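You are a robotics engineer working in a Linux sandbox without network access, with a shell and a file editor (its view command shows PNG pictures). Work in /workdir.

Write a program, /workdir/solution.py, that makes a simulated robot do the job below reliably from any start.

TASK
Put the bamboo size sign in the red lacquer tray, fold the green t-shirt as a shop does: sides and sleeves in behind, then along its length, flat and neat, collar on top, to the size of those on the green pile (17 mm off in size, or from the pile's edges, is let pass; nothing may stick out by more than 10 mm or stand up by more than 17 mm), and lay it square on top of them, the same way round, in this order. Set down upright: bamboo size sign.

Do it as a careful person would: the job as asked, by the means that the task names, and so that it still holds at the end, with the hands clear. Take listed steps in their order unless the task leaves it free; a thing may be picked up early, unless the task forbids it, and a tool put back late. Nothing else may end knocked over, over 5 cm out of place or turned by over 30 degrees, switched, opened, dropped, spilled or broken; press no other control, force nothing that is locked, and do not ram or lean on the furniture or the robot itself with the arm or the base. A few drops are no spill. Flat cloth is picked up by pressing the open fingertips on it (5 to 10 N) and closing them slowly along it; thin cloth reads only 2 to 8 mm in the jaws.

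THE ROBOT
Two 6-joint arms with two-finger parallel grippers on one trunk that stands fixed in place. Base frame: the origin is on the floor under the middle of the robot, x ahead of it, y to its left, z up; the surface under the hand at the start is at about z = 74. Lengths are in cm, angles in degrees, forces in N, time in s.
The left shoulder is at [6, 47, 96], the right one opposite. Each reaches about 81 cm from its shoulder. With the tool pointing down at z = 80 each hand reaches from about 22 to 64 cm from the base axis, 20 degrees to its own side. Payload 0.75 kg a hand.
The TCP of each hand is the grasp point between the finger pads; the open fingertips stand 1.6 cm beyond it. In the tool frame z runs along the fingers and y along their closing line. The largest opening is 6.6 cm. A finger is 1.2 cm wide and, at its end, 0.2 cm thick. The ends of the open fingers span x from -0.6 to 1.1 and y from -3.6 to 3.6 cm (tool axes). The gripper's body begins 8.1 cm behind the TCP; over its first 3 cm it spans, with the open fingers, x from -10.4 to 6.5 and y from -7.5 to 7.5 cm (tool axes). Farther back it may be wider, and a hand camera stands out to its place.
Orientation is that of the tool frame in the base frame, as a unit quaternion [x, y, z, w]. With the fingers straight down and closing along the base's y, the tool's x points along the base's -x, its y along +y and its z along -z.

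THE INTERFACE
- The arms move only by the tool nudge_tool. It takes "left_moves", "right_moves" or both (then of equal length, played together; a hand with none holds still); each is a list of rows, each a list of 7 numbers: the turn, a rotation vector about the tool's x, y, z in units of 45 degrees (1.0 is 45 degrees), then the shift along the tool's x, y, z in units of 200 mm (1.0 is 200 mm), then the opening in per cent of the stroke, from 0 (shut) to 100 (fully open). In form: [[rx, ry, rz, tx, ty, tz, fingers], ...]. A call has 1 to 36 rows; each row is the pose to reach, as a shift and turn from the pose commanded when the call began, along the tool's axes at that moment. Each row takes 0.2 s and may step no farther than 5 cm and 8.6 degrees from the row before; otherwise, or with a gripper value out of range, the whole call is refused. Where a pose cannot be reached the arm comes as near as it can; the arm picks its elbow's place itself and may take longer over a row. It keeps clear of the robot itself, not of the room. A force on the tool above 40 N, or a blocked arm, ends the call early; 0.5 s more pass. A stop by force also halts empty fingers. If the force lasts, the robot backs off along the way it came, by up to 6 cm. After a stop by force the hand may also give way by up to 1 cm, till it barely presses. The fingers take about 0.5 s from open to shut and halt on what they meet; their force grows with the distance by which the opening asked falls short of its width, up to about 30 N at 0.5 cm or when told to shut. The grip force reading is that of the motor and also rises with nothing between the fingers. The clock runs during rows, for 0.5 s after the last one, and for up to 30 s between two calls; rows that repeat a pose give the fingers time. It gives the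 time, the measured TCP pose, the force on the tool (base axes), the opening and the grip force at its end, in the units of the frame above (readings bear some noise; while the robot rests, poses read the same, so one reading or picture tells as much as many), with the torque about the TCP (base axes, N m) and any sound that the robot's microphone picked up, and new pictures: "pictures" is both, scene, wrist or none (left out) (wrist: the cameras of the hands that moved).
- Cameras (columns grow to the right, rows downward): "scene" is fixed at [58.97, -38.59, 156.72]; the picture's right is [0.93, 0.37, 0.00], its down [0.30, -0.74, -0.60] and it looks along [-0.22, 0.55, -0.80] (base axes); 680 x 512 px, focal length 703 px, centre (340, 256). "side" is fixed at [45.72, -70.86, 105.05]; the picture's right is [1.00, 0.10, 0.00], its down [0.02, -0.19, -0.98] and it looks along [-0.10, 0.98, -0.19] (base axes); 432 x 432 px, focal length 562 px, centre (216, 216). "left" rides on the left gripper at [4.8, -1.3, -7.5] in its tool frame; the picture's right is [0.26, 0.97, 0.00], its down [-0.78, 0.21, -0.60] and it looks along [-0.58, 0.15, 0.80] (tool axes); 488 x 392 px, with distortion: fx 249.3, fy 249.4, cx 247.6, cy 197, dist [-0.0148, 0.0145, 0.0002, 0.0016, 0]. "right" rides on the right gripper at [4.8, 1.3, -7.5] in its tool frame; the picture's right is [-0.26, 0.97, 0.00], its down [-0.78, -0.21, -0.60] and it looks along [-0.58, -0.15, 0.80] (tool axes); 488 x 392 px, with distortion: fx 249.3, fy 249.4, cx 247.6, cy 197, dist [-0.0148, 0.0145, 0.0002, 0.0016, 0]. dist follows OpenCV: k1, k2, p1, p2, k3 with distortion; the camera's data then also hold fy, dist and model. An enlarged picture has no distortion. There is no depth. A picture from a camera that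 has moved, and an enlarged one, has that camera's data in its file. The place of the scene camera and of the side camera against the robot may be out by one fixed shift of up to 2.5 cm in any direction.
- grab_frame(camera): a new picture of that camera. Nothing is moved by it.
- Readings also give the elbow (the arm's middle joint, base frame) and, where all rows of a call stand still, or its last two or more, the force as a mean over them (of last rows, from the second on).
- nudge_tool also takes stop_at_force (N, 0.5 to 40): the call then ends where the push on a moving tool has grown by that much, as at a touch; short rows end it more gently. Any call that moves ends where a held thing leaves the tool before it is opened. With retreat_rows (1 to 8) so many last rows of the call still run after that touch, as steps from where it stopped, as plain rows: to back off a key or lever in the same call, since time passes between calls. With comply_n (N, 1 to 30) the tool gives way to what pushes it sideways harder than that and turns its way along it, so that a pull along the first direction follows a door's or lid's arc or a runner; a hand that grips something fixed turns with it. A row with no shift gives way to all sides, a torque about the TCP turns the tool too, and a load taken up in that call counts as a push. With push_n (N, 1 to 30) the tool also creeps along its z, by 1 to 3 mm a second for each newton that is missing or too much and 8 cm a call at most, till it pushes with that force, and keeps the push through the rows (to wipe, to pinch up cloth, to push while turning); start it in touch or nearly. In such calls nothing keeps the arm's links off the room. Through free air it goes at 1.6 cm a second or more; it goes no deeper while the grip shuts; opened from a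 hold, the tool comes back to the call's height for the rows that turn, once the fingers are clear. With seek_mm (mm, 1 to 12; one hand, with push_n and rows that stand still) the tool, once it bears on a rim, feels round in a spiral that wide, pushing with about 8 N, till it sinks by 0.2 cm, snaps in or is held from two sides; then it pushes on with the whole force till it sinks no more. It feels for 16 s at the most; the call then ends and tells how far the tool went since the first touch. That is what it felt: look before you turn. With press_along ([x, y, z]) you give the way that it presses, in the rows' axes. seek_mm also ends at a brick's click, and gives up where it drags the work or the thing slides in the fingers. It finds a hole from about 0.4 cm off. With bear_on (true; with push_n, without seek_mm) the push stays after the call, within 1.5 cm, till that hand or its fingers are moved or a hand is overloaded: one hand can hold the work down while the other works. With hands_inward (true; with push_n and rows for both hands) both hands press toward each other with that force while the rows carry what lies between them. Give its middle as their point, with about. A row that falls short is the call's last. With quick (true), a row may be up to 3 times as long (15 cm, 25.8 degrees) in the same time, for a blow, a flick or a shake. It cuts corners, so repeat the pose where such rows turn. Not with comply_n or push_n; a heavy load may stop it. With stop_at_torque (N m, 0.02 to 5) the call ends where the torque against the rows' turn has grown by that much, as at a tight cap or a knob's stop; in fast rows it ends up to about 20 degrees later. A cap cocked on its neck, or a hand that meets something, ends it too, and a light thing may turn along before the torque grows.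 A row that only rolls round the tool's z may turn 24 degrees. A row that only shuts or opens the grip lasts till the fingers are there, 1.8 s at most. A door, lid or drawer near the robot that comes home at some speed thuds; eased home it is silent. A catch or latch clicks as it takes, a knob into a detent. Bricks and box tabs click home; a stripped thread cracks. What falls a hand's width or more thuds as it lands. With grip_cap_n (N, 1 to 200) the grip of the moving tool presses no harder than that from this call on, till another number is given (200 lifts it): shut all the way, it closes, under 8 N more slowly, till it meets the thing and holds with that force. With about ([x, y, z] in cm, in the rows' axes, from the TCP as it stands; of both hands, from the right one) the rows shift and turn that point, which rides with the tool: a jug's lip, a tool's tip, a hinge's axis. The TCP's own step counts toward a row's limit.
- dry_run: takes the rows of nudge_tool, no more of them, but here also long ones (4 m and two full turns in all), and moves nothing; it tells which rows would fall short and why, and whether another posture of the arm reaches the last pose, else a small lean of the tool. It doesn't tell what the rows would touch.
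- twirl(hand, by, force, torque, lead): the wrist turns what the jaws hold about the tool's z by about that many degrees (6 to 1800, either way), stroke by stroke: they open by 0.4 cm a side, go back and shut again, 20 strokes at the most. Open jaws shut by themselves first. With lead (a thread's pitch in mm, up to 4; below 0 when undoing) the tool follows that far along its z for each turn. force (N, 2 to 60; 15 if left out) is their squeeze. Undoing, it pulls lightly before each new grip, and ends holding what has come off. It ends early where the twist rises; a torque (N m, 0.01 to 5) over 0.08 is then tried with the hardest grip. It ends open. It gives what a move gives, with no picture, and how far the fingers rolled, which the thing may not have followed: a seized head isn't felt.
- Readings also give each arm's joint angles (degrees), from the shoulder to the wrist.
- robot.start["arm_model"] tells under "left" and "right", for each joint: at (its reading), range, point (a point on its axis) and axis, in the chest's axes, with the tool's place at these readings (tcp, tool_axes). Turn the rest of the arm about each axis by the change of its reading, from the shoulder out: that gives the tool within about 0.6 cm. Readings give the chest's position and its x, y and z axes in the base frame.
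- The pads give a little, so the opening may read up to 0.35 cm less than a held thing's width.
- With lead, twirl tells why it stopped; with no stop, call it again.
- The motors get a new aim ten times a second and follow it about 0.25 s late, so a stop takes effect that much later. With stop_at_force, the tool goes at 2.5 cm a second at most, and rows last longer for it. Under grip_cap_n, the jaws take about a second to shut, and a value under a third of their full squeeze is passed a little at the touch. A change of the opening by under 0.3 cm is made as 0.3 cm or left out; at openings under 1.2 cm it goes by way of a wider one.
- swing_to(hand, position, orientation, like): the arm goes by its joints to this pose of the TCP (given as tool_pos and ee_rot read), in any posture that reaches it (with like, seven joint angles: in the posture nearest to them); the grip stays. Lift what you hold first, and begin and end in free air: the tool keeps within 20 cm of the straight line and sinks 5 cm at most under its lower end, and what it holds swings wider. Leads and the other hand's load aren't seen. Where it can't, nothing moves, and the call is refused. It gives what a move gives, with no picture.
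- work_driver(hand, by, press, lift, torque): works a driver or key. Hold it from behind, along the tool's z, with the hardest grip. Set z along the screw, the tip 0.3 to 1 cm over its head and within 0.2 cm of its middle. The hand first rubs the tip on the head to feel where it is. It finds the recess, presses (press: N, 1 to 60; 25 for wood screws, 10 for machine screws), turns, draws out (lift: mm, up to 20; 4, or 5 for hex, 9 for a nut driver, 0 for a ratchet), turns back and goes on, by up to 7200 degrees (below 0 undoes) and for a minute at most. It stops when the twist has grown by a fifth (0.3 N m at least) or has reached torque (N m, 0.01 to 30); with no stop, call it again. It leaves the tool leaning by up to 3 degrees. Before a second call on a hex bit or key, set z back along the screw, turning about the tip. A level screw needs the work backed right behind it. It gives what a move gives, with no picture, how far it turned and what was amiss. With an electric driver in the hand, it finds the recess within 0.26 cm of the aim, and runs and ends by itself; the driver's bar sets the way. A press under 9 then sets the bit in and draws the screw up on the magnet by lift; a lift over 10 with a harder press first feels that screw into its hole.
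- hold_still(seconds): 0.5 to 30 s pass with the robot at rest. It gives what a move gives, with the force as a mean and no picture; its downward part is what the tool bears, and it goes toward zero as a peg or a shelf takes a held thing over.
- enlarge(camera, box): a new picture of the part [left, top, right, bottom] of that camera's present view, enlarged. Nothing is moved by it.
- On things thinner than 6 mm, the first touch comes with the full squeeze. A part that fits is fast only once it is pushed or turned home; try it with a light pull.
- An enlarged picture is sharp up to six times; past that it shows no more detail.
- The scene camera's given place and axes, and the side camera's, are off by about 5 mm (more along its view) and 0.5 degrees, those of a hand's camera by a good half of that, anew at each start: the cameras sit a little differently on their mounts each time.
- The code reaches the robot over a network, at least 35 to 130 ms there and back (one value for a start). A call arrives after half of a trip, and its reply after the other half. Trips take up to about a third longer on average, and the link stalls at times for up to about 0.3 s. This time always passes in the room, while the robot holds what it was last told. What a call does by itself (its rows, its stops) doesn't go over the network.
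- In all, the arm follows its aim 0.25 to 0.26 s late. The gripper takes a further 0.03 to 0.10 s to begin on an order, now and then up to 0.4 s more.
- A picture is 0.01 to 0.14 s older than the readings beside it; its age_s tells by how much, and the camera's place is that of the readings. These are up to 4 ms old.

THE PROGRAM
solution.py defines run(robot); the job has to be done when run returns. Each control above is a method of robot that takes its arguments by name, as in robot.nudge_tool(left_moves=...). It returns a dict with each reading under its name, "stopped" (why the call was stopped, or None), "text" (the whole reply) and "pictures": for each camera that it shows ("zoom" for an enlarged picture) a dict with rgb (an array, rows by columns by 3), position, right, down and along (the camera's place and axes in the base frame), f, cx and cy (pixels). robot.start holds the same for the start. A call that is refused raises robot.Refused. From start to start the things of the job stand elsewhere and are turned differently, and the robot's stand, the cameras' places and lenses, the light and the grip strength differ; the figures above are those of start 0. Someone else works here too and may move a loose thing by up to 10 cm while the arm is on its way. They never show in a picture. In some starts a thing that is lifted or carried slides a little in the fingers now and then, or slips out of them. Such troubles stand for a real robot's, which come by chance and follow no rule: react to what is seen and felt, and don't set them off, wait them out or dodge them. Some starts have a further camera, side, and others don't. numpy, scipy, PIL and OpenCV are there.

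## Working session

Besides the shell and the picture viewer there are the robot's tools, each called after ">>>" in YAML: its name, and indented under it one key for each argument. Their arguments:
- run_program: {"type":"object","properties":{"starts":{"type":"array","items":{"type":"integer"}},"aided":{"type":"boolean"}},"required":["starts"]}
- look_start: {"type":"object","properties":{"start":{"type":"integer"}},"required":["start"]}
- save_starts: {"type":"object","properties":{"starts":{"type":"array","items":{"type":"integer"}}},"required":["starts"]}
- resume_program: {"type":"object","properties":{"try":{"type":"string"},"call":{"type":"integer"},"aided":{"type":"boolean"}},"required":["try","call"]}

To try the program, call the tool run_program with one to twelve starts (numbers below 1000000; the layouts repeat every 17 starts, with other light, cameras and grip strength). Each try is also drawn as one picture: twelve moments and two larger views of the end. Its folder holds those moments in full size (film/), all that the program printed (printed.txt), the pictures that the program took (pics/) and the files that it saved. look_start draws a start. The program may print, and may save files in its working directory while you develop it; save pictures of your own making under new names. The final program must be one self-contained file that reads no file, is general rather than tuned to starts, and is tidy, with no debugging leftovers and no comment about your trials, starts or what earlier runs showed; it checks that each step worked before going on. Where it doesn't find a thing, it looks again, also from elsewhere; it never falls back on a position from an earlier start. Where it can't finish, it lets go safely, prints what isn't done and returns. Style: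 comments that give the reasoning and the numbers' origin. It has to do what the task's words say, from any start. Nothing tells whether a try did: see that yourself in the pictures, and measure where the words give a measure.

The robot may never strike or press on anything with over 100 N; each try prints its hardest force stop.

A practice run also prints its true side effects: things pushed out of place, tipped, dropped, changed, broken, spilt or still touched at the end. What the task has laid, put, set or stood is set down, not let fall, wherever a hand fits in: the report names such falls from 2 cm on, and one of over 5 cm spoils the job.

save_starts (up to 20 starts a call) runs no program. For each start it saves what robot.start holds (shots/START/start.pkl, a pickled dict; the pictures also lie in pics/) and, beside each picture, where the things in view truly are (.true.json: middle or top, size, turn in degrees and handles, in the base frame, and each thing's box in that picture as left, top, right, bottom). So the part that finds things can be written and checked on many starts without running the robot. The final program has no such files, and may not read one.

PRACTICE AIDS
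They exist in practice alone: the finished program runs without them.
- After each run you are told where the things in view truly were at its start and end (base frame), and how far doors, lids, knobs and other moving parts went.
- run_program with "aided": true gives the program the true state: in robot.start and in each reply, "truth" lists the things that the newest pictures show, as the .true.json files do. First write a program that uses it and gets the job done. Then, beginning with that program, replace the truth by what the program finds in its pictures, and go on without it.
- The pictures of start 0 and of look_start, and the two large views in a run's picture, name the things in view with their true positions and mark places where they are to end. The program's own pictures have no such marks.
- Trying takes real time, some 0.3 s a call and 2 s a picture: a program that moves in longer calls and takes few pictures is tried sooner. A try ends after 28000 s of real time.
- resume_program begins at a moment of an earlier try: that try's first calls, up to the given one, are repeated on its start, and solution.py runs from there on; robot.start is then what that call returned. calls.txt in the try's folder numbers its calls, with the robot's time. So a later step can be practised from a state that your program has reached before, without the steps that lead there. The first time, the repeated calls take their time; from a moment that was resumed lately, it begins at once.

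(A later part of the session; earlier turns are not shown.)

```bash
cd /workdir && wc p3_job.py && sed -n 1,330p p3_job.py
```

```text
  668  4592 37826 p3_job.py
# ---------------------------------------------------------------- the job

# From the first poses the two hand cameras together see the pile, the tray and all the work.
LOOKOUT = {"left": (vec(31, 39, 116), down(-90)), "right": (vec(40, -37, 114), down(78))}
SECOND_LOOKOUT = {"left": (vec(32, 30, 112), down(0)), "right": (vec(30, -14, 112), down(0))}

# By how many cm and degrees a camera is truly off its reading.
HAND_ERROR = (0.6, 2.5)
SCENE_ERROR = (1.3, 0.5)
KNOWN_ERROR = (0.05, 0.1)  # once it has been fitted at that very pose
MOVED_ERROR = (0.6, 1.8)   # once it has been fitted at another pose,
LASTING = vec(0, 0, 0, 0.3, 0.3, 0.8)  # where this share of its error stays: mostly the wrist's roll

LEAST_MATCH = 0.4          # a thing matches its own outline by 0.6 to 0.9
CLOSE = (1.2, 0.6, 0.3, 0.2)  # scales for a fit that begins within 2 cm

LAYER = 0.4                # thickness of the cloth
NECK = 43.8                # from the hem to the back of the neck
STRIP_WIDTH = FOLDED_WIDTH - 0.7  # between the fold lines; the folds bulge by the rest
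HEM_WIDTH = STRIP_WIDTH - 1.7     # the hem half is narrower, so that it stays hidden

# Two hands side by side on an edge that runs across. They lean, to keep their bodies apart.
HEM_TURNS = {"left": lean(32, -90) @ down(90), "right": lean(32, 90) @ down(-90)}
CREASE_TURNS = {"left": lean(17, -90) @ down(-90), "right": lean(23, 90) @ down(-90)}
P = dict(hem_more=1.2, sleeve_more=-0.7, sleeve_z=2.4, hem_z=1.7, land=3.1, dip=4.9, end=0.6, nudge=None, look_lean=6)


def abreast(turns, half, offsets, origin, yaw, path):
    """Poses for both hands, `half` to each side of a path of (along `yaw`, up, lean) from `origin`."""
    return {hand: [(origin + about(UP, yaw) @ vec(along, side * half, up) + offsets[hand],
                    about(UP, yaw) @ lean(angle, 0) @ turns[hand]) for along, up, angle in path]
            for hand, side in SIDES.items()}


def far_edge(outline, frame, turns, half):
    """Two grips (point, outward bearing, hand's turn) on the end that lies behind the frame's origin."""
    end, ahead = side_of(outline, frame, 180, -7, 7), wrap(frame.yaw - 180)
    return {hand: (frame.point(-np.interp(-side * half, (-7, 7), end), -side * half), ahead, about(UP, ahead) @ turns[hand])
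            for hand, side in SIDES.items()}


class Job:
    def __init__(self, robot):
        self.robot, self.arms = robot, Arms(robot)
        self.grey, self.errors, self.views = {}, {}, {}
        self.shirt, self.tray, self.sign = flat_shirt(), tray_shape(), sign_shape(PILE_TOP)
        self.pile = [folded_shirt(PILE_TOP), folded_shirt(PILE_TOP - 2.1)]
        self.middle = None  # x of the table's middle
        self.collar = None  # outline of the strip's collar end, with its origin at the neck
        self.home = None    # the pile's own place
        self.trail = {}     # the poses that what is held has come through
        self.tries = 0

    def attempt(self, step):
        for self.tries in range(3):
            try:
                return step()
            except Missed as miss:
                print(f"Trying again: {miss}.")
                note('MISSED', str(miss))
                self.put_back()
                self.look()
        self.tries += 1
        return step()

    def put_back(self):
        """Take what is held back the way it came, let go of it and lift the hands."""
        arms, trail, self.trail = self.arms, self.trail, {}
        if trail:
            arms.reach({hand: way[::-1] for hand, way in trail.items()}, speed=10)
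        low = [hand for hand in HANDS if arms.tip(hand)[2] < TABLE + 15]
        if low:
            arms.move({hand: [(None, None, max(arms.opening[hand], arms.width(hand) + 2.5))] for hand in low})
            arms.shift(dict.fromkeys(low, 9 * UP))

    # ------------------------------------------------------------ looking

    def view(self, camera, at_lookout=False):
        picture = self.robot.grab_frame(camera=camera)["pictures"][camera]
        grey = self.grey.setdefault(camera, table_colour(picture))
        pivot = self.arms.tip(camera) if camera in HANDS else vec(*picture["position"])
        if camera not in self.errors:
            return View(picture, grey, pivot, HAND_ERROR if camera in HANDS else SCENE_ERROR)
        if at_lookout or camera not in HANDS:
            return View(picture, grey, pivot, KNOWN_ERROR, self.errors[camera])
        return View(picture, grey, pivot, MOVED_ERROR, LASTING * self.errors[camera])

    def look(self):
        arms = self.arms
        if apart(arms.tip("left"), arms.tip("right")) < 20:  # part before turning, or the hands' bodies meet
            arms.shift({hand: vec(0, 11 * side, 12) for hand, side in SIDES.items()}, speed=30, quick=True)
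        arms.travel({hand: [(*LOOKOUT[hand], STROKE)] for hand in HANDS}, hold=2)
        for hand in HANDS:
            if np.linalg.norm(arms.tip(hand) - LOOKOUT[hand][0]) > 1.8:  # more than sag and friction
                arms.settle(hand, *LOOKOUT[hand])
        self.views = {camera: self.view(camera, at_lookout=True) for camera in CAMERAS}

    def seen_by(self, cameras):
        return [self.views[camera] for camera in cameras]

    def find(self, name, shape, yaws, cameras=("left", "scene"), step=0.5):
        """Set the shape on the thing. If the last pictures don't show it, look from elsewhere."""
        match = search(self.seen_by(cameras), shape, yaws, step)
        note('find', name, match, shape.pose)
        if match < LEAST_MATCH:
            self.arms.travel({hand: [SECOND_LOOKOUT[hand]] for hand in HANDS}, hold=2)
            match = search([self.view(camera) for camera in cameras], shape, yaws, step)
            self.look()
        expect(match >= LEAST_MATCH, f"the {name} can't be found")

    def cloth(self, low, high):
        return cloth_outline(self.seen_by(HANDS), self.pile, TABLE + low, TABLE + high)

    def survey(self):
        """Find everything, and fit the cameras to it: the known outlines show how each is off."""
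        self.look()
        self.find("t-shirt", self.shirt, range(-40, 41, 5), CAMERAS, step=1)
        self.find("green pile", self.pile[0], range(-30, 31, 6))
        self.find("tray", self.tray, range(-180, 0, 10))
        self.pile[1].pose = self.pile[0].pose + (1, -0.7, -2)  # the lower shirt juts out by about this
        seen = adjust(self.seen_by(CAMERAS), [self.shirt, self.tray, *self.pile])
        note('seen', seen)
        expect(seen[0] > 0.5, "the t-shirt doesn't lie flat", Missed)
        for camera, view in self.views.items():
            view.expected, view.spread = view.error.copy(), np.repeat(KNOWN_ERROR, 3)
            self.errors[camera] = view.expected
        note('errors', *self.errors.values())
        note('poses', self.shirt.pose, self.tray.pose, *(p.pose for p in self.pile))
        # The pile's middle is 16 cm from the front of a table that is 55 cm deep.
        self.middle = self.pile[0].pose[0] + 11.2

    def hand_error(self, hand, shapes):
        """Where the fingertips truly are against the shapes, less where they are read."""
        view = self.view(hand)
        adjust([view], [], shapes, CLOSE)
        note('hand error', hand, view.error, [view.strays(shapes)], len(view.trace("green")[0]))
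        # If a fresh look has just shown the same, it is only the cloth's bulges that don't fit.
        expect(view.strays(shapes) < 0.7 or self.tries > 0, "the t-shirt has been moved", Missed)
        return at(view.error, 0)

    # ------------------------------------------------------------ holding

    def check_grip(self, hands, least, most):
        arms = self.arms
        arms.move({hand: [(None,)] for hand in hands})  # gives the jaws time
        expect(all(least < arms.width(hand) < most for hand in hands), "the jaws haven't got it", Missed)
        self.trail = {hand: [arms.pose(hand)] for hand in hands}

    def carry(self, ways, speed=12, exact=False, hold=0):
        """Carry what is held through (tip, turn) poses; `exact` makes up for the arms' present lag."""
        arms = self.arms
        if exact:
            lags = np.array([arms.lag(hand) for hand in ways])
            note('lag', *lags)
            lags[:, 1] = lags[:, 1].mean()  # the rest is the pull of the cloth between the hands
            ways = {hand: [(tip + lag, turn) for tip, turn in ways[hand]] for hand, lag in zip(ways, lags)}
        for _ in range(3):
            lead, way = next(iter(ways.items()))
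            passed = len(way)
            if not arms.reach(ways, speed=speed, hold=hold):
                # Cloth that settles in the jaws may stop a call; a pose out of reach is left out.
                nearest = np.argmin([np.linalg.norm(tip - arms.tip(lead)) for tip, _ in way])
                passed = nearest if arms.readings["stopped"] else nearest + 1
            for hand in ways:
                self.trail[hand] += ways[hand][:passed]
            expect(all(arms.width(hand) > 0.08 for hand in ways), "it has slipped out of the jaws", Missed)
            if passed == len(way):
                return
            ways = {hand: ways[hand][passed:] for hand in ways}
        raise Missed("the arms can't go that way")

    def let_go(self, wipes, opening=2.4):
        """Open, and leave along the cloth, so that the trailing finger lays the held bit flat."""
        self.trail = {}
        self.arms.move({hand: [(None, None, opening)] for hand in wipes})
        snap('side')
        self.arms.shift(wipes, speed=12)
        self.arms.shift(dict.fromkeys(wipes, vec(0.7, 0, 7)))  # a rising arm trails 0.7 cm toward the robot

    # ------------------------------------------------------------ the sign

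    def find_sign(self):
        """Find the sign, on the pile or lower down. Returns whether it is in the tray."""
        views = self.seen_by(CAMERAS)
        for foot in (PILE_TOP, TABLE + TRAY_FLOOR):
            self.sign = sign_shape(foot)
            self.find("sign", self.sign, range(-180, 0, 10))
            if all(abs(self.pile[0].local(self.sign.pose)) < (FOLDED_LENGTH / 2, FOLDED_WIDTH / 2)):
                break
        fallen = sign_shape(foot, SIGN_HEIGHT, SIGN_THICKNESS)
        fallen.pose = self.sign.pose.copy()
        misfits = []
        for shape in (self.sign, fallen):
            adjust(views, [shape])
            misfits.append(np.mean([view.strays([shape]) for view in views]))
        note('sign', foot, self.sign.pose, misfits, self.tray.local(self.sign.pose))
        expect(misfits[0] <= misfits[1], "the sign has fallen over")
        return all(abs(self.tray.local(self.sign.pose)) < ((TRAY_LENGTH - SIGN_LENGTH) / 2, (TRAY_WIDTH - SIGN_THICKNESS) / 2))

    def plan_placing(self, angles=(20, 30, 40)):
        """The lean of the grip on the sign, and the sign's yaw and place in the tray.

        The hand leans in the sign's own plane, which keeps the pads flat on it, brings a far
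        tray within reach and keeps the hand's body off the wall behind it."""
        tray = self.tray
        yaw = wrap(tray.yaw + 90, 180) - 90
        # The wall is 28 cm behind the table's middle, and in any case behind the tray.
        behind = max((tray.points @ tray.axes().T)[:, 0].max() + tray.pose[0], self.middle + 25)
        choices = []
        for angle in angles:
            for twist in (0, 10, -10, 20, -20):
                for nearer in (0, 0.6, 1.2):
                    place = tray.point(z=TABLE + 3) - nearer * heading(yaw + 90)
                    turn = lean(angle, yaw + twist) @ down(yaw + twist)
                    body = (place - 9.7 * turn[:, 2])[0] + 7.5 * abs(turn[0, 1])
                    trouble = max(1.5 - spare_reach("left", place, turn), 0) + max(body - behind, 0)
                    choices.append((10 * trouble + nearer + abs(twist) / 12 + angle / 30, angle, yaw + twist, place))
        return min(choices, key=lambda choice: choice[0])[1:]

    def take_sign(self, angle):
        """Grip the sign a little under its middle and lift it; returns the grip's height over its foot."""
        arms, sign = self.arms, self.sign
        foot, yaw = sign.levels[0], wrap(sign.yaw + 90, 180) - 90
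        above = sign.point(z=PILE_TOP + 10.2) - 3.5 * heading(yaw)
        arms.travel({"left": [(above, lean(angle, yaw) @ down(yaw), STROKE)]}, hold=2)
        view = self.view("left")
        seen = adjust([view], [sign], self.pile, drift=(0.5, 0.5, 3))[0]
        note('sign near', seen, sign.pose, view.error)
        expect(seen > 0.6 and np.linalg.norm(view.error[:3]) < 1.5, "the sign has been moved", Missed)
        grip = sign.point(z=foot + 2.2) + 0.5 * heading(yaw) - at(view.error, 0)
        for height in (4.5, 0):
            arms.move({"left": [(grip + height * UP + arms.lag("left"),)]})
        arms.move({"left": [(None, None, 0)]})
        self.check_grip(["left"], SIGN_THICKNESS - 0.6, SIGN_THICKNESS + 0.4)
        tip, turn = arms.tip("left"), arms.aim["left"][1]
        self.carry({"left": [(tip + (PILE_TOP - foot + 2.8) * UP, turn)]})
        return tip[2] - foot

    def place_sign(self, angle, held):
        arms, tray = self.arms, self.tray

        def pose(foot, error=0):
            _, yaw, place = self.plan_placing([angle])
            return at(place, foot + held) + 0.5 * heading(yaw) - error, lean(angle, yaw) @ down(yaw)

        for _ in range(3):
            self.carry({"left": [pose(PILE_TOP + 2.3)]}, hold=1)
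            views = [self.view("left"), self.view("right", at_lookout=True), self.view("scene")]
            before = tray.pose.copy()
            seen = adjust(views, [tray], scales=CLOSE, drift=(1, 1, 3))[0]
            note('tray', seen, tray.pose, views[0].error, held)
            if seen < 0.6:
                expect(search(views, tray, range(-180, 0, 10)) > LEAST_MATCH, "the tray has been moved", Missed)
            elif apart(tray.pose, before) < 1.5:
                break
        else:
            raise Missed("the tray can't be made out")
        self.carry({"left": [pose(TABLE + TRAY_FLOOR + height, at(views[0].error, 0)) for height in (4, 1.3)]}, speed=8)
        arms.shift({"left": -1.3 * UP}, rows=4, hold=2, push_n=2)
        self.trail = {}
        arms.move({"left": [(None, None, 5.5)]})
        arms.shift({"left": 9 * UP})

    def move_sign(self):
        if self.tries:
            self.find_tray()
        if not self.find_sign():
            angle = self.plan_placing()[0]
            self.place_sign(angle, self.take_sign(angle))
            self.look()
            self.find_tray()
            expect(self.find_sign(), "the sign doesn't stand in the tray", Missed)

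    def find_tray(self):
        if adjust(self.seen_by(CAMERAS), [self.tray], scales=CLOSE, drift=(1, 1, 3))[0] < 0.7:
            self.find("tray", self.tray, range(-180, 0, 10))
            adjust(self.seen_by(CAMERAS), [self.tray])

    # ------------------------------------------------------------ handling cloth

    def hover(self, grips, opening, outline, height=2.5):
        """Bring the hands over their grips (tip, turn), and fit their cameras to the cloth's outline.
        Returns for each hand what has to be added to a true place to get its reading."""
        arms = self.arms
        arms.travel({hand: [(tip + (height + 7) * UP, turn, opening)] for hand, (tip, turn) in grips.items()})
        arms.move({hand: [(tip + height * UP, turn)] for hand, (tip, turn) in grips.items()}, hold=1)
        expect(all(apart(arms.tip(hand), grips[hand][0]) < 3 for hand in grips), "the t-shirt is out of reach")
        return {hand: -self.hand_error(hand, [outline, *self.pile]) for hand in grips}

    def press(self, tips, force):
        """From a hover, go over the places `tips` (as read) and press down."""
        arms = self.arms
        # The last 1.2 cm are crept along the fingers, which may lean.
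        fingers = {hand: arms.aim[hand][1][:, 2] for hand in tips}
        steps = {hand: at(tip - arms.tip(hand) + 1.2 * fingers[hand] / fingers[hand][2], -1.8) for hand, tip in tips.items()}
        arms.shift(steps, rows=2, hold=3 + force, push_n=force)

    def shut(self, ways, force, rows):
        if not self.arms.move(ways, rows=rows, push_n=force):
            self.arms.move({hand: [(None, None, 0)] for hand in ways})

    def pinch(self, grips, outline):
        """Pinch up a ridge of flat cloth. It reads 0.2 to 0.4 cm in the jaws; empty ones read 0."""
        arms = self.arms
        offsets, empty = self.hover(grips, 3.6, outline), HANDS
        for opening in (None, 4.0, 4.4):
            if opening:
                arms.shift(dict.fromkeys(empty, 3.5 * UP), opening)
            self.press({hand: grips[hand][0] + offsets[hand] for hand in empty}, 7)
            self.shut({hand: [(arms.aim[hand][0] - 0.1 * UP, None, 0)] for hand in empty}, 7, rows=5)
            empty = [hand for hand in HANDS if arms.width(hand) <= 0.12]
            if not empty:
                break
        self.check_grip(HANDS, 0.12, 1.5)

    def clamp(self, edges, outline, depth, step, most, thickness=LAYER, force=4):
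        """Take edges (point, outward bearing, hand's turn) flat between the pads.

        One fingertip presses on the cloth `depth` inside the edge and stays there. The other
        slides in along the table and turns the edge up; the hand leans, by `most` degrees at most,
        to keep that one lower by `step`. Unlike a pinched ridge, this leaves no doubled cloth."""
        arms = self.arms
        opening = min(depth + 2.2, STROKE)

        def pose(hand, share):
            point, out, turn = edges[hand]
            half = opening * (1 - share) / 2
            angle = min(np.arctan2(step, 2 * half), np.radians(most))
            tip = at(point + (half * np.cos(angle) - depth) * heading(out), TABLE + half * np.sin(angle))
            return within_reach(hand, tip, lean(np.degrees(angle), out + 180) @ turn)
```

```bash
cd /workdir && sed -n 331,800p p3_job.py
```

```text
        grips = {hand: pose(hand, 0) for hand in edges}
        offsets = self.hover(grips, opening, outline, height=2.3 + thickness / 2)
        self.press({hand: grips[hand][0] + offsets[hand] for hand in edges}, force)
        ways = {hand: [] for hand in edges}
        for hand, way in ways.items():
            # The arm trails its aim by half a centimetre.
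            start = arms.aim[hand][0] - grips[hand][0] - 0.5 * heading(edges[hand][1])
            for share in np.arange(1, 7) / 6:
                tip, turn = pose(hand, share)
                way.append((start + tip, turn, opening * (1 - share)))
        self.shut(ways, force, rows=1)
        snap(*edges)
        return offsets

    def slide(self, touches, yaws, centre, stages, thickness):
        """Turn and shift the cloth on the table with the shut fingertips pressed on it.

        `stages` lists the turn so far and where `centre` then is; the hands end at `yaws`."""
        arms, whole = self.arms, stages[-1][0]
        self.hover({hand: within_reach(hand, touches[hand] + thickness * UP, down(yaws[hand] - whole)) for hand in HANDS},
                   0, self.cloth(0.3, 0.8 * thickness), height=2)
        self.press(touches, 3)
        between = (touches["left"] + touches["right"]) / 2
        ways = {}
        for hand, touch in touches.items():
            # The hands aim 0.8 cm farther apart each, or their lag would push up a wrinkle.
            arm = touch - centre + 0.8 * heading(bearing(touch - between))
            ways[hand] = [(at(place + about(UP, angle) @ arm, arms.aim[hand][0][2]), down(yaws[hand] - whole + angle))
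                          for angle, place in stages]
        arms.reach(ways, rows=2, push_n=3)
        arms.shift(dict.fromkeys(HANDS, 6 * UP), speed=20)
        self.look()

    # ------------------------------------------------------------ folding

    def find_shirt(self):
        self.find("t-shirt", self.shirt, range(-40, 121, 5), HANDS, step=1)
        seen = adjust(self.seen_by(HANDS), [self.shirt], self.pile)[0]
        note('shirt', seen, self.shirt.pose)
        expect(seen > 0.4, "the t-shirt doesn't lie flat")

    def shirt_part(self, wanted):
        """Fit one part of the flat outline alone: a wrinkle elsewhere then doesn't matter."""
        part = self.shirt.part(wanted)
        lay_along(part, self.cloth(0.25, 0.25))
        seen = adjust(self.seen_by(HANDS), [part], self.pile, CLOSE, drift=(2, 2, 5))[0]
        note('part', part.pose, seen)
        expect(seen > 0.4, "the t-shirt doesn't lie flat")
        return part

    def turn_shirt(self):
        """Slide the flat shirt round till its collar points left."""
        self.find_shirt()
        shirt, middle = self.shirt, self.middle
        centre = shirt.point(NECK / 2 + 0.6)
        # The left hand takes the shoulder, or as near to it as it reaches with a small lean.
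        along = next((a for a in range(36, 16, -1) if apart(shirt.point(a, 16), SHOULDER["left"]) < 71.5), 16)
        touches = {"left": shirt.point(along, min(16, middle - 26)), "right": shirt.point(8, -10)}
        # The shirt first moves right, so that its sleeve passes the pile.
        aside = min(centre[1], -11.5)
        stages = [((90 - shirt.yaw) * s, vec(np.interp(s, (0, 0.25, 0.6, 1), (centre[0], middle, middle - 1, middle)),
                                             np.interp(s, (0, 0.13, 0.5, 1), (centre[1], aside, aside, -8)), TABLE))
                  for s in np.arange(1, 13) / 12]
        self.slide(touches, {"left": 20, "right": 110}, centre, stages, LAYER)
        self.find_shirt()
        expect(abs(shirt.yaw - 90) < 12 and apart(shirt.point(NECK / 2), stages[-1][1]) < 6,
               "the t-shirt hasn't followed the hands", Missed)

    def fold_first_side(self):
        """Lift the shirt by the near fold line and lay it on its face, away from the robot."""
        arms = self.arms
        if self.tries:
            self.find_shirt()
        top = self.shirt_part(lambda along, across: (along > 29) & (across > -8))
        hem = self.shirt_part(lambda along, across: (along < 9) & (across > -17))
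        # The folded edge comes to lie 1.25 and 0.6 cm inside the pinches: the bend takes this much.
        points = {"left": top.point(39, STRIP_WIDTH / 2 + 1.25), "right": hem.point(3.5, HEM_WIDTH / 2 + 0.6)}
        turns = {"left": down(top.yaw - 180), "right": down(hem.yaw)}
        self.pinch({hand: within_reach(hand, points[hand] + LAYER * UP, turns[hand]) for hand in HANDS}, self.cloth(0.25, 0.25))
        # The hands aim 2.3 cm wider than they hold, which the soft arms turn into a light pull.
        ys = {"left": 11, "right": 11 - 2.3 - apart(arms.tip("left"), arms.tip("right"))}

        def pose(hand, x, height, angle=0):
            return vec(x, ys[hand], TABLE + height), lean(angle, 0) @ down(-90 * SIDES[hand])

        # The cloth hangs 36 cm. The way down keeps it taut, so that it is drawn flat as it lands.
        self.carry({hand: [(at(arms.aim[hand][0], TABLE + 4), down(-90 * SIDES[hand])), pose(hand, points[hand][0], 17),
                           pose(hand, 29, 32), pose(hand, 23.5, 39)] for hand in HANDS}, speed=18)
        path = ((25, 36), (31.5, 28.5), (39, 23.5), (47.5, 17, 2.5), (54.5, 9.5, 9.5), (58.5, 4, 13.5), (61, 1.5, 16))
        self.carry({hand: [pose(hand, *place) for place in path] for hand in HANDS}, speed=14)
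        self.trail = {}
        arms.move({hand: [(None, None, 2.4)] for hand in HANDS})
        snap('side')
        arms.reach({hand: [pose(hand, 63.5, 2.4, 32), pose(hand, 63, 9, 32)] for hand in HANDS}, speed=12)
        self.shirt.pose = vec(62 - STRIP_WIDTH / 2, ys["right"] - 3.2, 90)
        self.look()

    def fold_second_side(self):
        """Fold the near side over, by its cuff and its hem corner, to the pile's width."""
        sleeve = self.shirt_part(lambda along, across: across > 17)
        body = self.shirt_part(lambda along, across: (along < 23) & (across > 0))
        far = side_of(self.cloth(0.6, 1.1), body, -90, 1, 41)
        note('far', far)
        expect(all(abs(far - STRIP_WIDTH / 2) < 4.5), "the first side hasn't come to lie on its fold line")
        fold = [body.point(along, across) for along, across in zip((1, 41), vec(HEM_WIDTH, STRIP_WIDTH) - far)]
        axis = bearing(fold[1] - fold[0])
        over, depth = heading(axis - 90), 2.4
        # The cuff slants, so that hand is turned by 20 degrees; the fold mirrors this.
        edges = {"left": (sleeve.point(32.3, 25.15), sleeve.yaw + 110, down(sleeve.yaw - 160)),
                 "right": (body.point(2.2, 16.55), body.yaw + 90, down(body.yaw))}
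        offsets = self.clamp(edges, self.cloth(0.3, 0.4), depth, step=0.65, most=8)
        self.check_grip(HANDS, 0.1, 1.5)
        # How each hand ends: its lean, its height (the cuff lands on six layers, the hem on two),
        # and how far it goes beyond the grip's mirror image.
        endings = {"left": (35, P['sleeve_z'], P['sleeve_more']), "right": (45, P['hem_z'], P['hem_more'])}
        ways, wipes = {}, {}
        for hand, (point, out, turn) in edges.items():
            angle, height, more = endings[hand]
            start = point - depth * heading(out)
            radius = (fold[0] - start) @ over
            twist = -2 * wrap(out - axis - 90)
            # The arc is flattened to 0.6 of its radius, so that it doesn't lift the body.
            ways[hand] = [(start + offsets[hand] + over * (radius + more / 2) * (1 - np.cos(np.pi * s))
                           + UP * (0.6 * radius * np.sin(np.pi * s) + 0.8 + (height - 0.8) * s),
                           about(UP, twist * s) @ lean(8 - (8 + angle) * s, out + 180) @ turn) for s in np.arange(1, 9) / 8]
            wipes[hand] = 3.5 * heading(out + 180 + twist) + 0.3 * UP
        self.carry({hand: way[:6] for hand, way in ways.items()}, speed=14)
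        self.carry({hand: way[6:] for hand, way in ways.items()}, exact=True)
        note('ends', *(self.arms.tip(h) - ways[h][-1][0] for h in HANDS))
        self.let_go(wipes)
        self.look()
        snap('side')
        outline = self.find_strip()
        self.collar = outline.fixed_to(at(self.shirt.point(NECK), self.shirt.yaw)).part(
            lambda along, across: (abs(along + 2) < 7) & (abs(across) < 13))

    def find_strip(self):
        """Set the shirt's frame on the folded strip, and return its outline."""
        strip = Shape.polygon("green", [(a + NECK / 2, b) for a, b in rectangle(NECK, STRIP_WIDTH)], [TABLE + 0.6])
        self.find("t-shirt with its sides folded in", strip, range(70, 201, 5), HANDS, step=1)
        outline = self.cloth(0.4, 1.0)
        for _ in range(2):
            left, right = side_of(outline, strip, 90, 1, 41), side_of(outline, strip, -90, 1, 41)
            ends = [strip.point(along, across) for along, across in zip((1, 41), (left - right) / 2)]
            yaw = bearing(ends[1] - ends[0])
            hem = side_of(outline, strip, 180, -7, 7).mean()
            strip.pose = at(ends[0] - (1 + hem) * heading(yaw), strip.yaw + wrap(yaw - strip.yaw))
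        self.shirt.pose = strip.pose
        note('strip', strip.pose, left + right)
        expect(all(abs(left + right - (HEM_WIDTH, STRIP_WIDTH)) < 4), "the sides haven't folded to the pile's width")
        return outline

    def turn_strip(self):
        """Slide the strip round till it lies between the arms, its collar toward the robot and
        its hem, at x = 53.5, within reach of both."""
        self.find_strip()
        strip = self.shirt
        centre = strip.point(22.5)
        stages = [((180 - strip.yaw) * s, vec(np.interp(s, (0, 0.25, 0.5, 0.8, 1), np.minimum(centre[0], (99, 46.8, 44, 43, 31))),
                                              np.interp(s, (0, 0.4, 1), (centre[1], centre[1], -0.3)), TABLE))
                  for s in np.arange(1, 13) / 12]
        self.slide({"left": strip.point(27, 2), "right": strip.point(3, -3)}, {"left": 0, "right": 108}, centre, stages, 3 * LAYER)
        self.find_strip()
        expect(abs(strip.yaw - 180) < 10 and apart(strip.point(22.5), stages[-1][1]) < 5,
               "the t-shirt hasn't followed the hands", Missed)

    def fold_in_half(self):
        """Take the hem through both flaps, and turn the hem half over onto the sleeves."""
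        arms, strip, collar, half = self.arms, self.shirt, self.collar, 5.7
        outline = self.find_strip()
        offsets = self.clamp(far_edge(outline, strip, HEM_TURNS, half), outline, depth=3, step=0.4, most=15, thickness=2 * LAYER)
        self.check_grip(HANDS, 0.15, 2)

        def along(*path):
            return abreast(HEM_TURNS, half + 0.3, offsets, collar.point(), wrap(collar.yaw - 180), path)

        # The collar hangs over the table's edge. Lifting the hem away from the robot draws the
        # neck to x = 25.5; 40.8 cm of cloth lie between it and the hands.
        slack = strip.point()[0] - 25.5
        collar.pose = at(strip.point(slack), strip.yaw)
        self.carry(along((slack - 1.5, 5, 2), (33, 12.5, 11)))
        self.carry(along((35.6, 16, 15)), exact=True)
        snap('scene')
        pulled_to = np.mean([arms.tip(hand) - offsets[hand] for hand in HANDS], 0)
        self.carry(along((28, 19, 12), (21, 20.5, 12), (14.5, 16, P['look_lean'])), hold=2)
        # The strip may have swung on the way. Before the crease forms, see where the collar is.
        views = [self.view(camera) for camera in CAMERAS]
        seen = adjust(views, [collar], self.pile, (2, *CLOSE), drift=(1.5, 2, 2.5))[0]
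        note('collar', seen, collar.pose, bearing(collar.point() - pulled_to) % 360, views[0].error, views[1].error, *offsets.values())
        collar.pose[2] = bearing(collar.point() - pulled_to) % 360
        offsets = dict.fromkeys(HANDS, -at(views[0].error + views[1].error, 0) / 2)
        self.carry(along((12.5, 16, 9), (7, 12, 8), (P['land'] + 1.3, 6.5, 5)), exact=True)
        snap('left', 'right', 'scene')
        self.carry(along((P['land'], 3.0, 3)), speed=6, exact=True)
        self.let_go(dict.fromkeys(HANDS, 2.8 * heading(collar.yaw) + 1.0 * UP))
        strip.pose = at(collar.point(-21.4), collar.yaw)
        self.look()
        snap('side')
        self.find_packet()

    def find_packet(self):
        """Set the shirt's frame on the middle of the crease, and return the packet's outline."""
        packet, outline = self.shirt, self.cloth(0.6, 2.0)
        for _ in range(2):
            left, right = side_of(outline, packet, 90, 2.5, 17.5), side_of(outline, packet, -90, 2.5, 17.5)
            crease = side_of(outline, packet, 180, -7, 7)
            slant = np.degrees((np.diff(left - right)[0] / 15 + np.diff(crease)[0] / 14) / 3)
            packet.pose = at(packet.point(-crease.mean(), (left - right)[0] / 2), packet.yaw + slant)
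        note('packet', packet.pose, left, right, crease, packet.local(self.collar.pose))
        expect(abs((left + right).mean() - FOLDED_WIDTH) < 3.5, "the hem half hasn't come to lie on the other")
        return outline

    # ------------------------------------------------------------ the pile

    def fit_pile(self, others=()):
        if self.tries:  # a push may have ended halfway
            top = self.pile[0].part()
            lay_along(top, cloth_outline(self.seen_by(CAMERAS), [], TABLE + 1, PILE_TOP - 0.6), reach=10, swing=12)
            for shirt in self.pile[::-1]:
                shirt.pose = shirt.pose + top.pose - self.pile[0].pose
        seen = adjust(self.seen_by(CAMERAS), self.pile, others, (1.5, 0.8, 0.4, 0.2), drift=(1.5, 1.5, 6))
        note('pile', seen, *(p.pose for p in self.pile))

    def push_pile(self, goal, bias, others=()):
        """Slide the whole pile sideways to the pose `goal`, with both open fingertips against its lowest
        shirt. Its side isn't straight, so the hand is turned by `bias` to keep it from turning."""
        arms, pile = self.arms, self.pile[0]
        if self.tries:
            self.fit_pile(others)
        step, across = at(goal - pile.pose, 0), pile.local(goal)[1]
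        if abs(across) < 1.8:
            return
        toward = pile.yaw + 90 * np.sign(across)
        # The push goes through the middle of the two shirts, and clear of the table.
        middle = (pile.point() + self.pile[1].point()) / 2
        slant = np.clip(pile.local(goal)[0] / abs(across), -0.4, 0.4)
        touch = at(middle - (heading(toward) + slant * heading(pile.yaw)) * FOLDED_WIDTH / 2, TABLE + 1.45)
        turn, back = lean(26, toward) @ down(toward), -2.5 * heading(toward)
        arms.travel({"left": [(touch + back + 12 * UP, turn, STROKE)]})
        arms.move({"left": [(touch + back + 2 * UP,)]})
        touch = touch + arms.lag("left")
        turn = about(UP, goal[2] - pile.yaw + bias - LASTING[5] * self.errors["left"][5]) @ turn
        arms.move({"left": [(touch + back,), (touch,), (touch + step, turn)]}, speed=5)
        arms.move({"left": [(touch + step + back,), (touch + step + back + 12 * UP,)]}, speed=20)
        for shirt in self.pile:
            shirt.pose = shirt.pose + step
        self.look()
        self.fit_pile(others)
        expect(abs(pile.local(goal)[1]) < 1.8, "the pile hasn't slid far enough", Missed)

    def fetch_pile(self):
        """Bring the pile to y = 22.5, where the right hand reaches it, and clear of the robot's body."""
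        if self.home is None:
            self.home = self.pile[0].pose.copy()
        packet = self.cloth(0.6, 2.0).part(lambda x, y: y < self.shirt.pose[1] + FOLDED_WIDTH / 2 + 2)
        self.push_pile(vec(max(self.home[0], 31.5), 22.5, self.home[2]), -2, [packet])

    def return_pile(self):
        if self.home is not None:
            self.push_pile(self.home, -4)
        snap('side')

    def lay_on_pile(self):
        """Lift the packet by both ends of its crease, and draw it onto the pile over the far edge."""
        arms, pile, packet, half, depth = self.arms, self.pile[0], self.shirt, 6.5, 4.2
        outline = self.find_packet()
        # The jaws take in 2.9 cm of the packet; the rest hangs. Places on the pile count from its far edge.
        hang, end = FOLDED_LENGTH - 2.9, 3.45 + P['end'] - FOLDED_LENGTH
        at_pile = dict.fromkeys(HANDS, 0)

        def over_pile(*path):
            return abreast(CREASE_TURNS, half + 0.2, at_pile, pile.point(FOLDED_LENGTH / 2, 0, PILE_TOP), pile.yaw, path)

        # The packet will hide the pile, so the empty hands first see how they stand to it.
        at_pile = self.hover({hand: within_reach(hand, *way[0]) for hand, way in over_pile((end, 2, 0)).items()}, STROKE, outline)
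        at_packet = self.clamp(far_edge(outline, packet, CREASE_TURNS, half), outline, depth,
                               step=1.3, most=28, thickness=12 * LAYER, force=5)
        # Both halves together read 0.7 to 0.9 cm; the upper one alone would let the packet fall open.
        self.check_grip(HANDS, 0.55 if self.tries < 2 else 0.15, 2.5)
        lift = ((-0.5, 4, -20), (-2, 13, -5), (-2, 20, 0), (2, PILE_TOP - TABLE + hang + 2.5, 0))
        self.carry(abreast(CREASE_TURNS, half + 0.2, at_packet, packet.point(depth), wrap(packet.yaw - 180), lift), speed=10)
        # The packet dips behind the pile, whose edge then combs the hem half flat under it.
        self.carry(over_pile((3.5, hang + 2.5, 0), (3, hang - 1, 0)), speed=10)
        self.carry(over_pile((2.7, hang - P['dip'], 0)), speed=10, exact=True, hold=1)
        snap('side', 'scene')
        self.carry(over_pile((-4.5, hang - P['dip'], 0)), speed=8, exact=True)
        snap('side', 'scene')
        self.carry(over_pile((end / 2 - 2, hang / 2 + 3, 0)), speed=8, exact=True)
        snap('side', 'scene')
        self.carry(over_pile((end + 2.5, 4.7, -6)), speed=8, exact=True)
        self.carry(over_pile((end, 2.2, -8)), speed=8, exact=True)
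        snap('side', 'left', 'right')
        self.let_go(dict.fromkeys(HANDS, -3.2 * heading(pile.yaw) + 0.6 * UP), opening=3)
        snap('side', 'scene')
        # A light pat flattens the two corners that were held.
        arms.reach(over_pile((3.4 - FOLDED_LENGTH, 6, -5)))
        arms.shift(dict.fromkeys(HANDS, -3 * UP), 2, rows=3, hold=5, push_n=4)
        arms.shift(dict.fromkeys(HANDS, vec(0.7, 0, 7)), speed=8)
        snap('left', 'right')
        self.look()
        snap('side')

    def check_pile(self):
        """The shirt has to show the outline of a folded one, square on the pile."""
        pile, laid = self.pile[0], folded_shirt(PILE_TOP + 2.6)
        laid.pose = pile.pose.copy()
        seen = adjust(self.seen_by(CAMERAS), [laid], self.pile, (1.5, 0.8, 0.4, 0.3), drift=(2, 2, 6))[0]
        note('laid', seen, pile.local(laid.pose), laid.yaw - pile.yaw)
        self.pile.append(laid)
        experiment(self)
        expect(seen > 0.3 and apart(laid.pose, pile.pose) < 3, "the t-shirt doesn't lie square on the pile")


def run(robot):
    job = Job(robot)
    parts = {"put the sign in the tray": (job.survey, job.move_sign),
             "fold the t-shirt": (job.turn_shirt, job.fold_first_side, job.fold_second_side, job.turn_strip, job.fold_in_half),
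             "lay the t-shirt square on the pile": (job.fetch_pile, job.lay_on_pile, job.check_pile)}
    undone = list(parts)
    try:
        for part, steps in parts.items():
            for step in steps:
                stage(job, step.__name__)
                job.attempt(step)
            undone.remove(part)
    except (Failed, robot.Refused) as reason:
        print(f"Not done: {', '.join(undone)}; {reason}.")
        note('FAILED', str(reason))
        with contextlib.suppress(Failed, robot.Refused):
            job.put_back()
            job.look()
    try:
        stage(job, "return_pile")
        job.attempt(job.return_pile)
    except (Failed, robot.Refused) as reason:
        print(f"Not done: slide the pile back to its place; {reason}.")
        note('FAILED', str(reason))
```

```bash
cd /workdir && cat rl.py fin.py t22.py who.py; cat mock.py
```

```text
"""read a run's log"""
import pickle,glob,sys,os
from c2 import *
from vis import top,project
def load(run,i):
    d=sorted(glob.glob(f'runs/{int(run):03}_start{i}'))[0]
    L,S=pickle.load(open(d+'/log.pkl','rb')); out=[]; last={}
    for k,(who,kw,rep) in enumerate(L):
        last={**last,**rep}
        for c,cam in (rep.get('pictures') or {}).items(): out.append(dict(k=k,c=c,cam=cam,truth=rep.get('truth'),r=last,who=who))
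    return L,S,out
def starts(run): return sorted(int(d.split('start')[-1]) for d in glob.glob(f'runs/{int(run):03}_start*'))
def grid(ims,cols,name='v/a.jpg',w=None):
    if w: ims=[cv2.resize(i,(w,int(w*i.shape[0]/i.shape[1])),interpolation=cv2.INTER_AREA) for i in ims]
    H=max(i.shape[0] for i in ims); W=max(i.shape[1] for i in ims)
    ims=[np.pad(i,((0,H-i.shape[0]),(0,W-i.shape[1]),(0,0))) for i in ims]
    ims+=[np.zeros_like(ims[0])]*(-len(ims)%cols)
    Image.fromarray(np.vstack([np.hstack(ims[k:k+cols]) for k in range(0,len(ims),cols)])).save(name,quality=88)
def label(im,t):
    im=np.ascontiguousarray(im); cv2.putText(im,str(t),(4,im.shape[0]-6),0,.55,(255,255,255),3); cv2.putText(im,str(t),(4,im.shape[0]-6),0,.55,(200,0,0),1); return im
def mkview(p,st=None,fitted=False):
    c=p['c']; g=st['grey'][c] if st and c in st['grey'] else table_colour(p['cam'])
    piv=tip(p['r'],c) if c in HANDS else np.array(p['cam']['position'],float)
    if fitted: return View(p['cam'],g,piv,(.03,.05),st['errors'][c])
    return View(p['cam'],g,piv,(.6,2.5) if c in HANDS else (1.3,.5))

def tp(v,**k):
    o,ax=v.camera(); cam={**v.picture,'position':o,'right':ax[:,0],'down':ax[:,1],'along':ax[:,2]}; return top(cam,**k)
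"""python3 fin.py RUN : final shirt against the pile's frame (truth)"""
from rl import *
import re
run=int(sys.argv[1])
for i in starts(run):
    L,S,P=load(run,i)
    def last(n,top=None,k=1e9):
        Q=[t for p in P if p['k']<=k for t in p['truth'] or [] if t['name']==n and (top is None or t['centre'][2]>76)]; return Q[-1]
    K={s[0]:s[1] for s in S}
    if 'check_pile' not in K: continue
    k=K['check_pile'] if len(sys.argv)>2 else 1e9
    t=last('green t-shirt',None,k); p=last('folded green t-shirt',1,k)
    y=p['yaw']+90; A=np.array([heading(y)[:2],heading(y+90)[:2]]).T; f=lambda q:(np.array(q)[...,:2]-p['centre'][:2])@A
    c=f(t['corners']); c=c[np.argsort(np.arctan2(*(c-c.mean(0)).T[::-1])%(2*np.pi))]  # far-left, near-left, near-right, far-right
    ax=(c[0]+c[3]-c[1]-c[2])/2
    txt=open(f'runs/{run:03}_start{i}/log.txt').read()
    w=re.findall(r'lay_on_pile.check_grip.*?w=([\d.]+).*?w=([\d.]+)',txt); w2=re.findall(r'fold_in_half.carry.*?w=([\d.]+).*?w=([\d.]+)',txt)[:1]
    print(f"{i} FL{c[0].round(1)} FR{c[3].round(1)} NL{c[1].round(1)} NR{c[2].round(1)} neck{f(t['neck']).round(1)} ctr{f(t['centre']).round(1)} yaw {bearing(ax):.0f} top {t['top_z']-78.2:.1f} grip {' '.join(map('/'.join,w))} hem {' '.join(map('/'.join,w2))}")
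"""hands and neck through the laying, in the true pile frame"""
from rl import *
run=int(sys.argv[1])
for i in list(map(int,sys.argv[2:])) or starts(run):
    L,S,P=load(run,i); K={s[0]:s for s in S}
    if 'return_pile' not in K or 'lay_on_pile' not in K: continue
    def T(k,n='green t-shirt'): return [t for p in P if p['k']<=k for t in p['truth'] or [] if t['name']==n and (n[0]=='g' or t['centre'][2]>76)][-1]
    p=T(K['lay_on_pile'][1],'folded green t-shirt'); y=p['yaw']+90; A=about(UP,y); f=lambda q:(np.array(q)-at(p['centre'],78.2))@A
    t=T(K['lay_on_pile'][1]); c=np.array(t['corners']); cr=c[np.argsort(c[:,0])[2:]]; cr=cr[np.argsort(-cr[:,1])]; r=[l[2] for l in L if l[0]=='lay_on_pile.clamp.shut'][-1]
    ax=cr.mean(0)-c[np.argsort(c[:,0])[:2]].mean(0); ax=heading(bearing(ax)); d=tip(r,'left')-tip(r,'right')
    o=f"{i} crease skew {(cr[0]-cr[1])@ax:.1f} grip skew {d@ax:.1f}"
    for q in [q for q in P if q['who'].endswith('lay_on_pile.snap') and q['c'] in('scene','right')][-6 if run>16 else -4:][:4]:
        l,r=f(tip(q['r'],'left')),f(tip(q['r'],'right')); n=f(T(q['k'])['neck']); g=lambda v:' '.join('%.1f'%x for x in v)
        o+=f" | h {g((l+r)/2)} d {g(l-r)} n {g(n)}"
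    print(o)
"""python3 who.py RUN cols w 'who:cam:index,...' starts : pictures chosen by caller name"""
from sv import *
run=int(sys.argv[1]); ims=[]
for i in list(map(int,sys.argv[5:])) or starts(run):
    L,S,P=load(run,i)
    for spec in sys.argv[4].split(','):
        w,c,n,*h=spec.split(':'); Q=[p for p in P if w in p['who'] and p['c']==c]
        try: p=Q[int(n)]; ims.append(label(crop(p,*map(float,h)),f"{i} #{p['k']}"))
        except IndexError: ims.append(np.zeros((392,488,3),np.uint8))
grid(ims,int(sys.argv[2]),w=int(sys.argv[3]))
"""stand-in with drawn pictures: catches exceptions, refused rows, joint limits and near collisions before a slow real run"""
import os,sys,numpy as np,cv2,kin,itertools
from c2 import *
def box(x,y,z,n=(3,3,2)): return np.array(list(itertools.product(*[np.linspace(*r,k) for r,k in zip((x,y,z),n)])))
BODY=np.vstack([box((-2.5,2.5),(-7.5,7.5),(-11.1,-8.1),(3,7,2)),box((3.5,6.5),(-2.3,2.3),(-9.5,-7)),box((-10.4,-3),(-2.5,2.5),(-14,-8.1),(4,3,3)),box((-3.5,3.5),(-3,3),(-21,-11),(3,3,4))])
class Mock:
    class Refused(Exception): pass
    def __init__(s,i):
        s.start=start(i); s.t=0; s.o={h:100 for h in HANDS}; s.T=true_shapes(truth(i)); s.stage=''; s.worst={}
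        s.P={h:(np.array(s.start[h+'_tool_pos'],float),Rotation.from_quat(s.start[h+'_ee_rot']).as_matrix()) for h in HANDS}; s.P0=dict(s.P)
        s.J={h:kin.joints(h,*s.P[h]) for h in HANDS}; s.wall=round((s.T[1].pose[0]-33.3)/5)*5+72.5
        s.fing={h:cv2.morphologyEx((s.start['pictures'][h]['rgb'].max(2)<70).astype(np.uint8),cv2.MORPH_OPEN,np.ones((7,7)))>0 for h in HANDS}
        for h in HANDS: s.fing[h][:100]=0
    def rep(s):
        r=dict(s.start); r.update(time=round(s.t,1),stopped=None,text='',pictures={})
        for h,(p,R) in s.P.items():
            p=p.copy(); p[2]+=max(0,74.1-(p+1.6*R[:,2])[2]); r[h+'_gripper_force']=25.
            r[h+'_tool_pos']=list(p); r[h+'_ee_rot']=list(Rotation.from_matrix(R).as_quat()); r[h+'_width']=max(2.9 if 'sign' in s.stage else 1.0 if 'pile' in s.stage else .4,s.o[h]*.066)
        return r
    def low(s,k,v):
        k=(s.stage,k); s.worst[k]=min(s.worst.get(k,1e9),v)
        if os.environ.get('K')==' '.join(k) and v<2.5: print(k[1],round(v,1),*[((p+1.6*R[:,2]).round(1).tolist(),R[:,2].round(2).tolist()) for p,R in s.P.values()])
    def check(s,hands):
        B={h:s.P[h][0]+BODY@s.P[h][1].T+UP*max(0,74-(s.P[h][0]+1.6*s.P[h][1][:,2])[2]) for h in HANDS}
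        s.low('hands',cKDTree(B['left']).query(B['right'])[0].min()-1)
        for h in hands:
            p,R=s.P[h]; j=kin.joints(h,p,R); alt=j+[0,0,0,180,-2*j[4],180]
            C=[s.J[h]+wrap(x-s.J[h]) for x in (j,alt)]; j=min(C,key=lambda x:abs(x-s.J[h]).sum())
            os.environ.get('J')==s.stage+h[0] and print(j.round(),(p+1.6*R[:,2]).round(1),R[:,2].round(2)); s.low(h[0]+' jump',(45-abs(j-s.J[h]).max())/5); s.J[h]=j
            s.low(h[0]+' j4',(175-abs(j[3]))/4); s.low(h[0]+' j6',(175-abs(j[5]))/4); s.low(h[0]+' j5',min(126-j[4],j[4]+105)/2); s.low(h[0]+' sing',abs(j[4])/5)
            s.low(h[0]+' reach',G['spare_reach'](h,p+1.6*R[:,2],R)+1.2)
            b=B[h]; s.low(h[0]+' table',b[:,2].min()-74); s.low(h[0]+' wall',s.wall-b[:,0].max()); s.low(h[0]+' platform',np.maximum(b[:,0]-17.5,b[:,2]-83.3).min())
            for n,t,d,z in (('pile',s.T[1],(12,10.5),78.2),('sign',s.T[4],(4.5,1.5),s.T[4].levels[-1])):
                s.low(h[0]+' '+n,np.maximum((abs(t.local(b))-d).max(1),b[:,2]-z).min())
    def nudge_tool(s,left_moves=None,right_moves=None,quick=False,**kw):
        k=3 if quick else 1; M={h:m for h,m in (('left',left_moves),('right',right_moves)) if m is not None}; P0=dict(s.P)
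        n,=set(map(len,M.values())); assert 1<=n<=36
        for i in range(n):
            for h in M:
                m=np.array(M[h][i]); p0,R0=P0[h]; p=p0+R0@m[3:6]*20; R=R0@Rotation.from_rotvec(m[:3]*np.pi/4).as_matrix()
                assert np.linalg.norm(p-s.P[h][0])<=5*k and np.degrees(Rotation.from_matrix(R.T@s.P[h][1]).magnitude())<=8.6*k,'row too long'
                s.P[h]=(p,R); s.o[h]=m[6]
            s.check(M)
        if 'push_n' in kw and 'sign' not in s.stage:
            for h in M:
                p,R=s.P[h]; s.P[h]=(p+R[:,2]*((81 if s.stage in('lay_on_pile','check_pile') and p[1]>12 else 74.1)-.11*kw['push_n']-(p+1.6*R[:,2])[2])/R[2,2],R)
        s.t+=.2*n+.6; return s.rep()
    def grab_frame(s,camera):
        pic=dict(s.start['pictures'][camera])
        if camera in HANDS:
            M=s.P[camera][1]@s.P0[camera][1].T; pic['position']=s.P[camera][0]+M@(pic['position']-s.P0[camera][0])
            for k in('right','down','along'): pic[k]=M@pic[k]
        im=np.full_like(pic['rgb'],160); A=np.column_stack([pic[k] for k in('right','down','along')])
        for t in (s.T[3],s.T[2],s.T[1],s.T[0],s.T[4]):
            for z in np.linspace(t.levels[0],t.levels[-1],12):
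                d=(np.column_stack([t.points@t.axes().T+t.pose[:2],np.full(len(t.points),z)])-pic['position'])@A; d=d[d[:,2]>1]
                if len(d)>2: cv2.fillPoly(im,[np.int32((d[:,:2]/d[:,2:]*pic['f']+[pic['cx']-.5,pic['cy']-.5])*8)],{'green':(75,130,90),'red':(130,50,45),'wood':(190,150,90)}[t.colour],shift=3)
        if camera in HANDS: im[s.fing[camera]]=35
        pic['rgb']=im; r=s.rep(); r['pictures']={camera:pic}; return r
    def hold_still(s,seconds): s.t+=seconds; return s.rep()
    def swing_to(s,hand,position,orientation,like=None): s.P[hand]=(np.array(position),Rotation.from_quat(orientation).as_matrix()); s.t+=1; return s.rep()
    def advance(s,job):
        T=s.T; pile=T[1]
        def cut(lo,hi,pose): T[0]=Shape.polygon('green',[p for k,p in enumerate([(a,np.clip(b,lo,hi)) for a,b in flat_shirt().points[::3]]) ] and dedupe([(a,np.clip(b,lo,hi)) for a,b in flat_shirt().points[::3]]),[74.4]); T[0].pose=vec(*pose)
        if s.moved<3: return
        if s.stage=='move_sign': T[4]=sign_shape(74.5); T[4].pose=T[3].pose
        if s.stage=='turn_shirt': T[0].pose=vec(job.middle,-30.5,88)
        if s.stage=='fold_first_side': cut(-9.4,30,(52.6,-29,91))
        if s.stage=='fold_second_side': cut(-9.4,9.4,(52.6,-29,91))
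        if s.stage=='turn_strip': cut(-9.4,9.4,(54.4,-0.5,179))
        if s.stage=='fold_in_half': T[0]=folded_shirt(76.6); T[0].pose=at(job.shirt.point(11),job.shirt.yaw)+[.5,.5,2]
        if s.stage in('fetch_pile','return_pile'): T[1].pose[:]=job.pile[0].pose; T[2].pose[:]=job.pile[1].pose
        if s.stage=='lay_on_pile': T[0]=folded_shirt(80.8); T[0].pose=pile.pose
def dedupe(P): return [p for p,q in zip(P,[(1e9,1e9)]+P) if np.hypot(p[0]-q[0],p[1]-q[1])>.01]
if __name__=='__main__':
  for i in map(int,sys.argv[2:]):
    G={}; exec(compile(open('solution.py').read(),'solution.py','exec'),G); G['startno']=lambda:i; G['STOP_AT']=None; m=Mock(i%17); m.moved=0
    if sys.argv[1]=='q': G['_log']=lambda *a: sys.exit(a[0][-700:]) if 'Traceback' in str(a[0]) else None
    st,lk,nt=G['stage'],G['Job'].look,m.nudge_tool
    def stage(job,name): m.stage=name; m.moved=0; st(job,name)
    def look(job,*a,**k): m.advance(job); return lk(job,*a,**k)
    def nudge(**k): m.moved+=1; return nt(**k)
    G['stage']=stage; G['Job'].look=look; m.nudge_tool=nudge
    G['run'](m); print(i,'sim time',round(m.t),{' '.join(k):round(float(v),1) for k,v in m.worst.items() if v<1.8})
```

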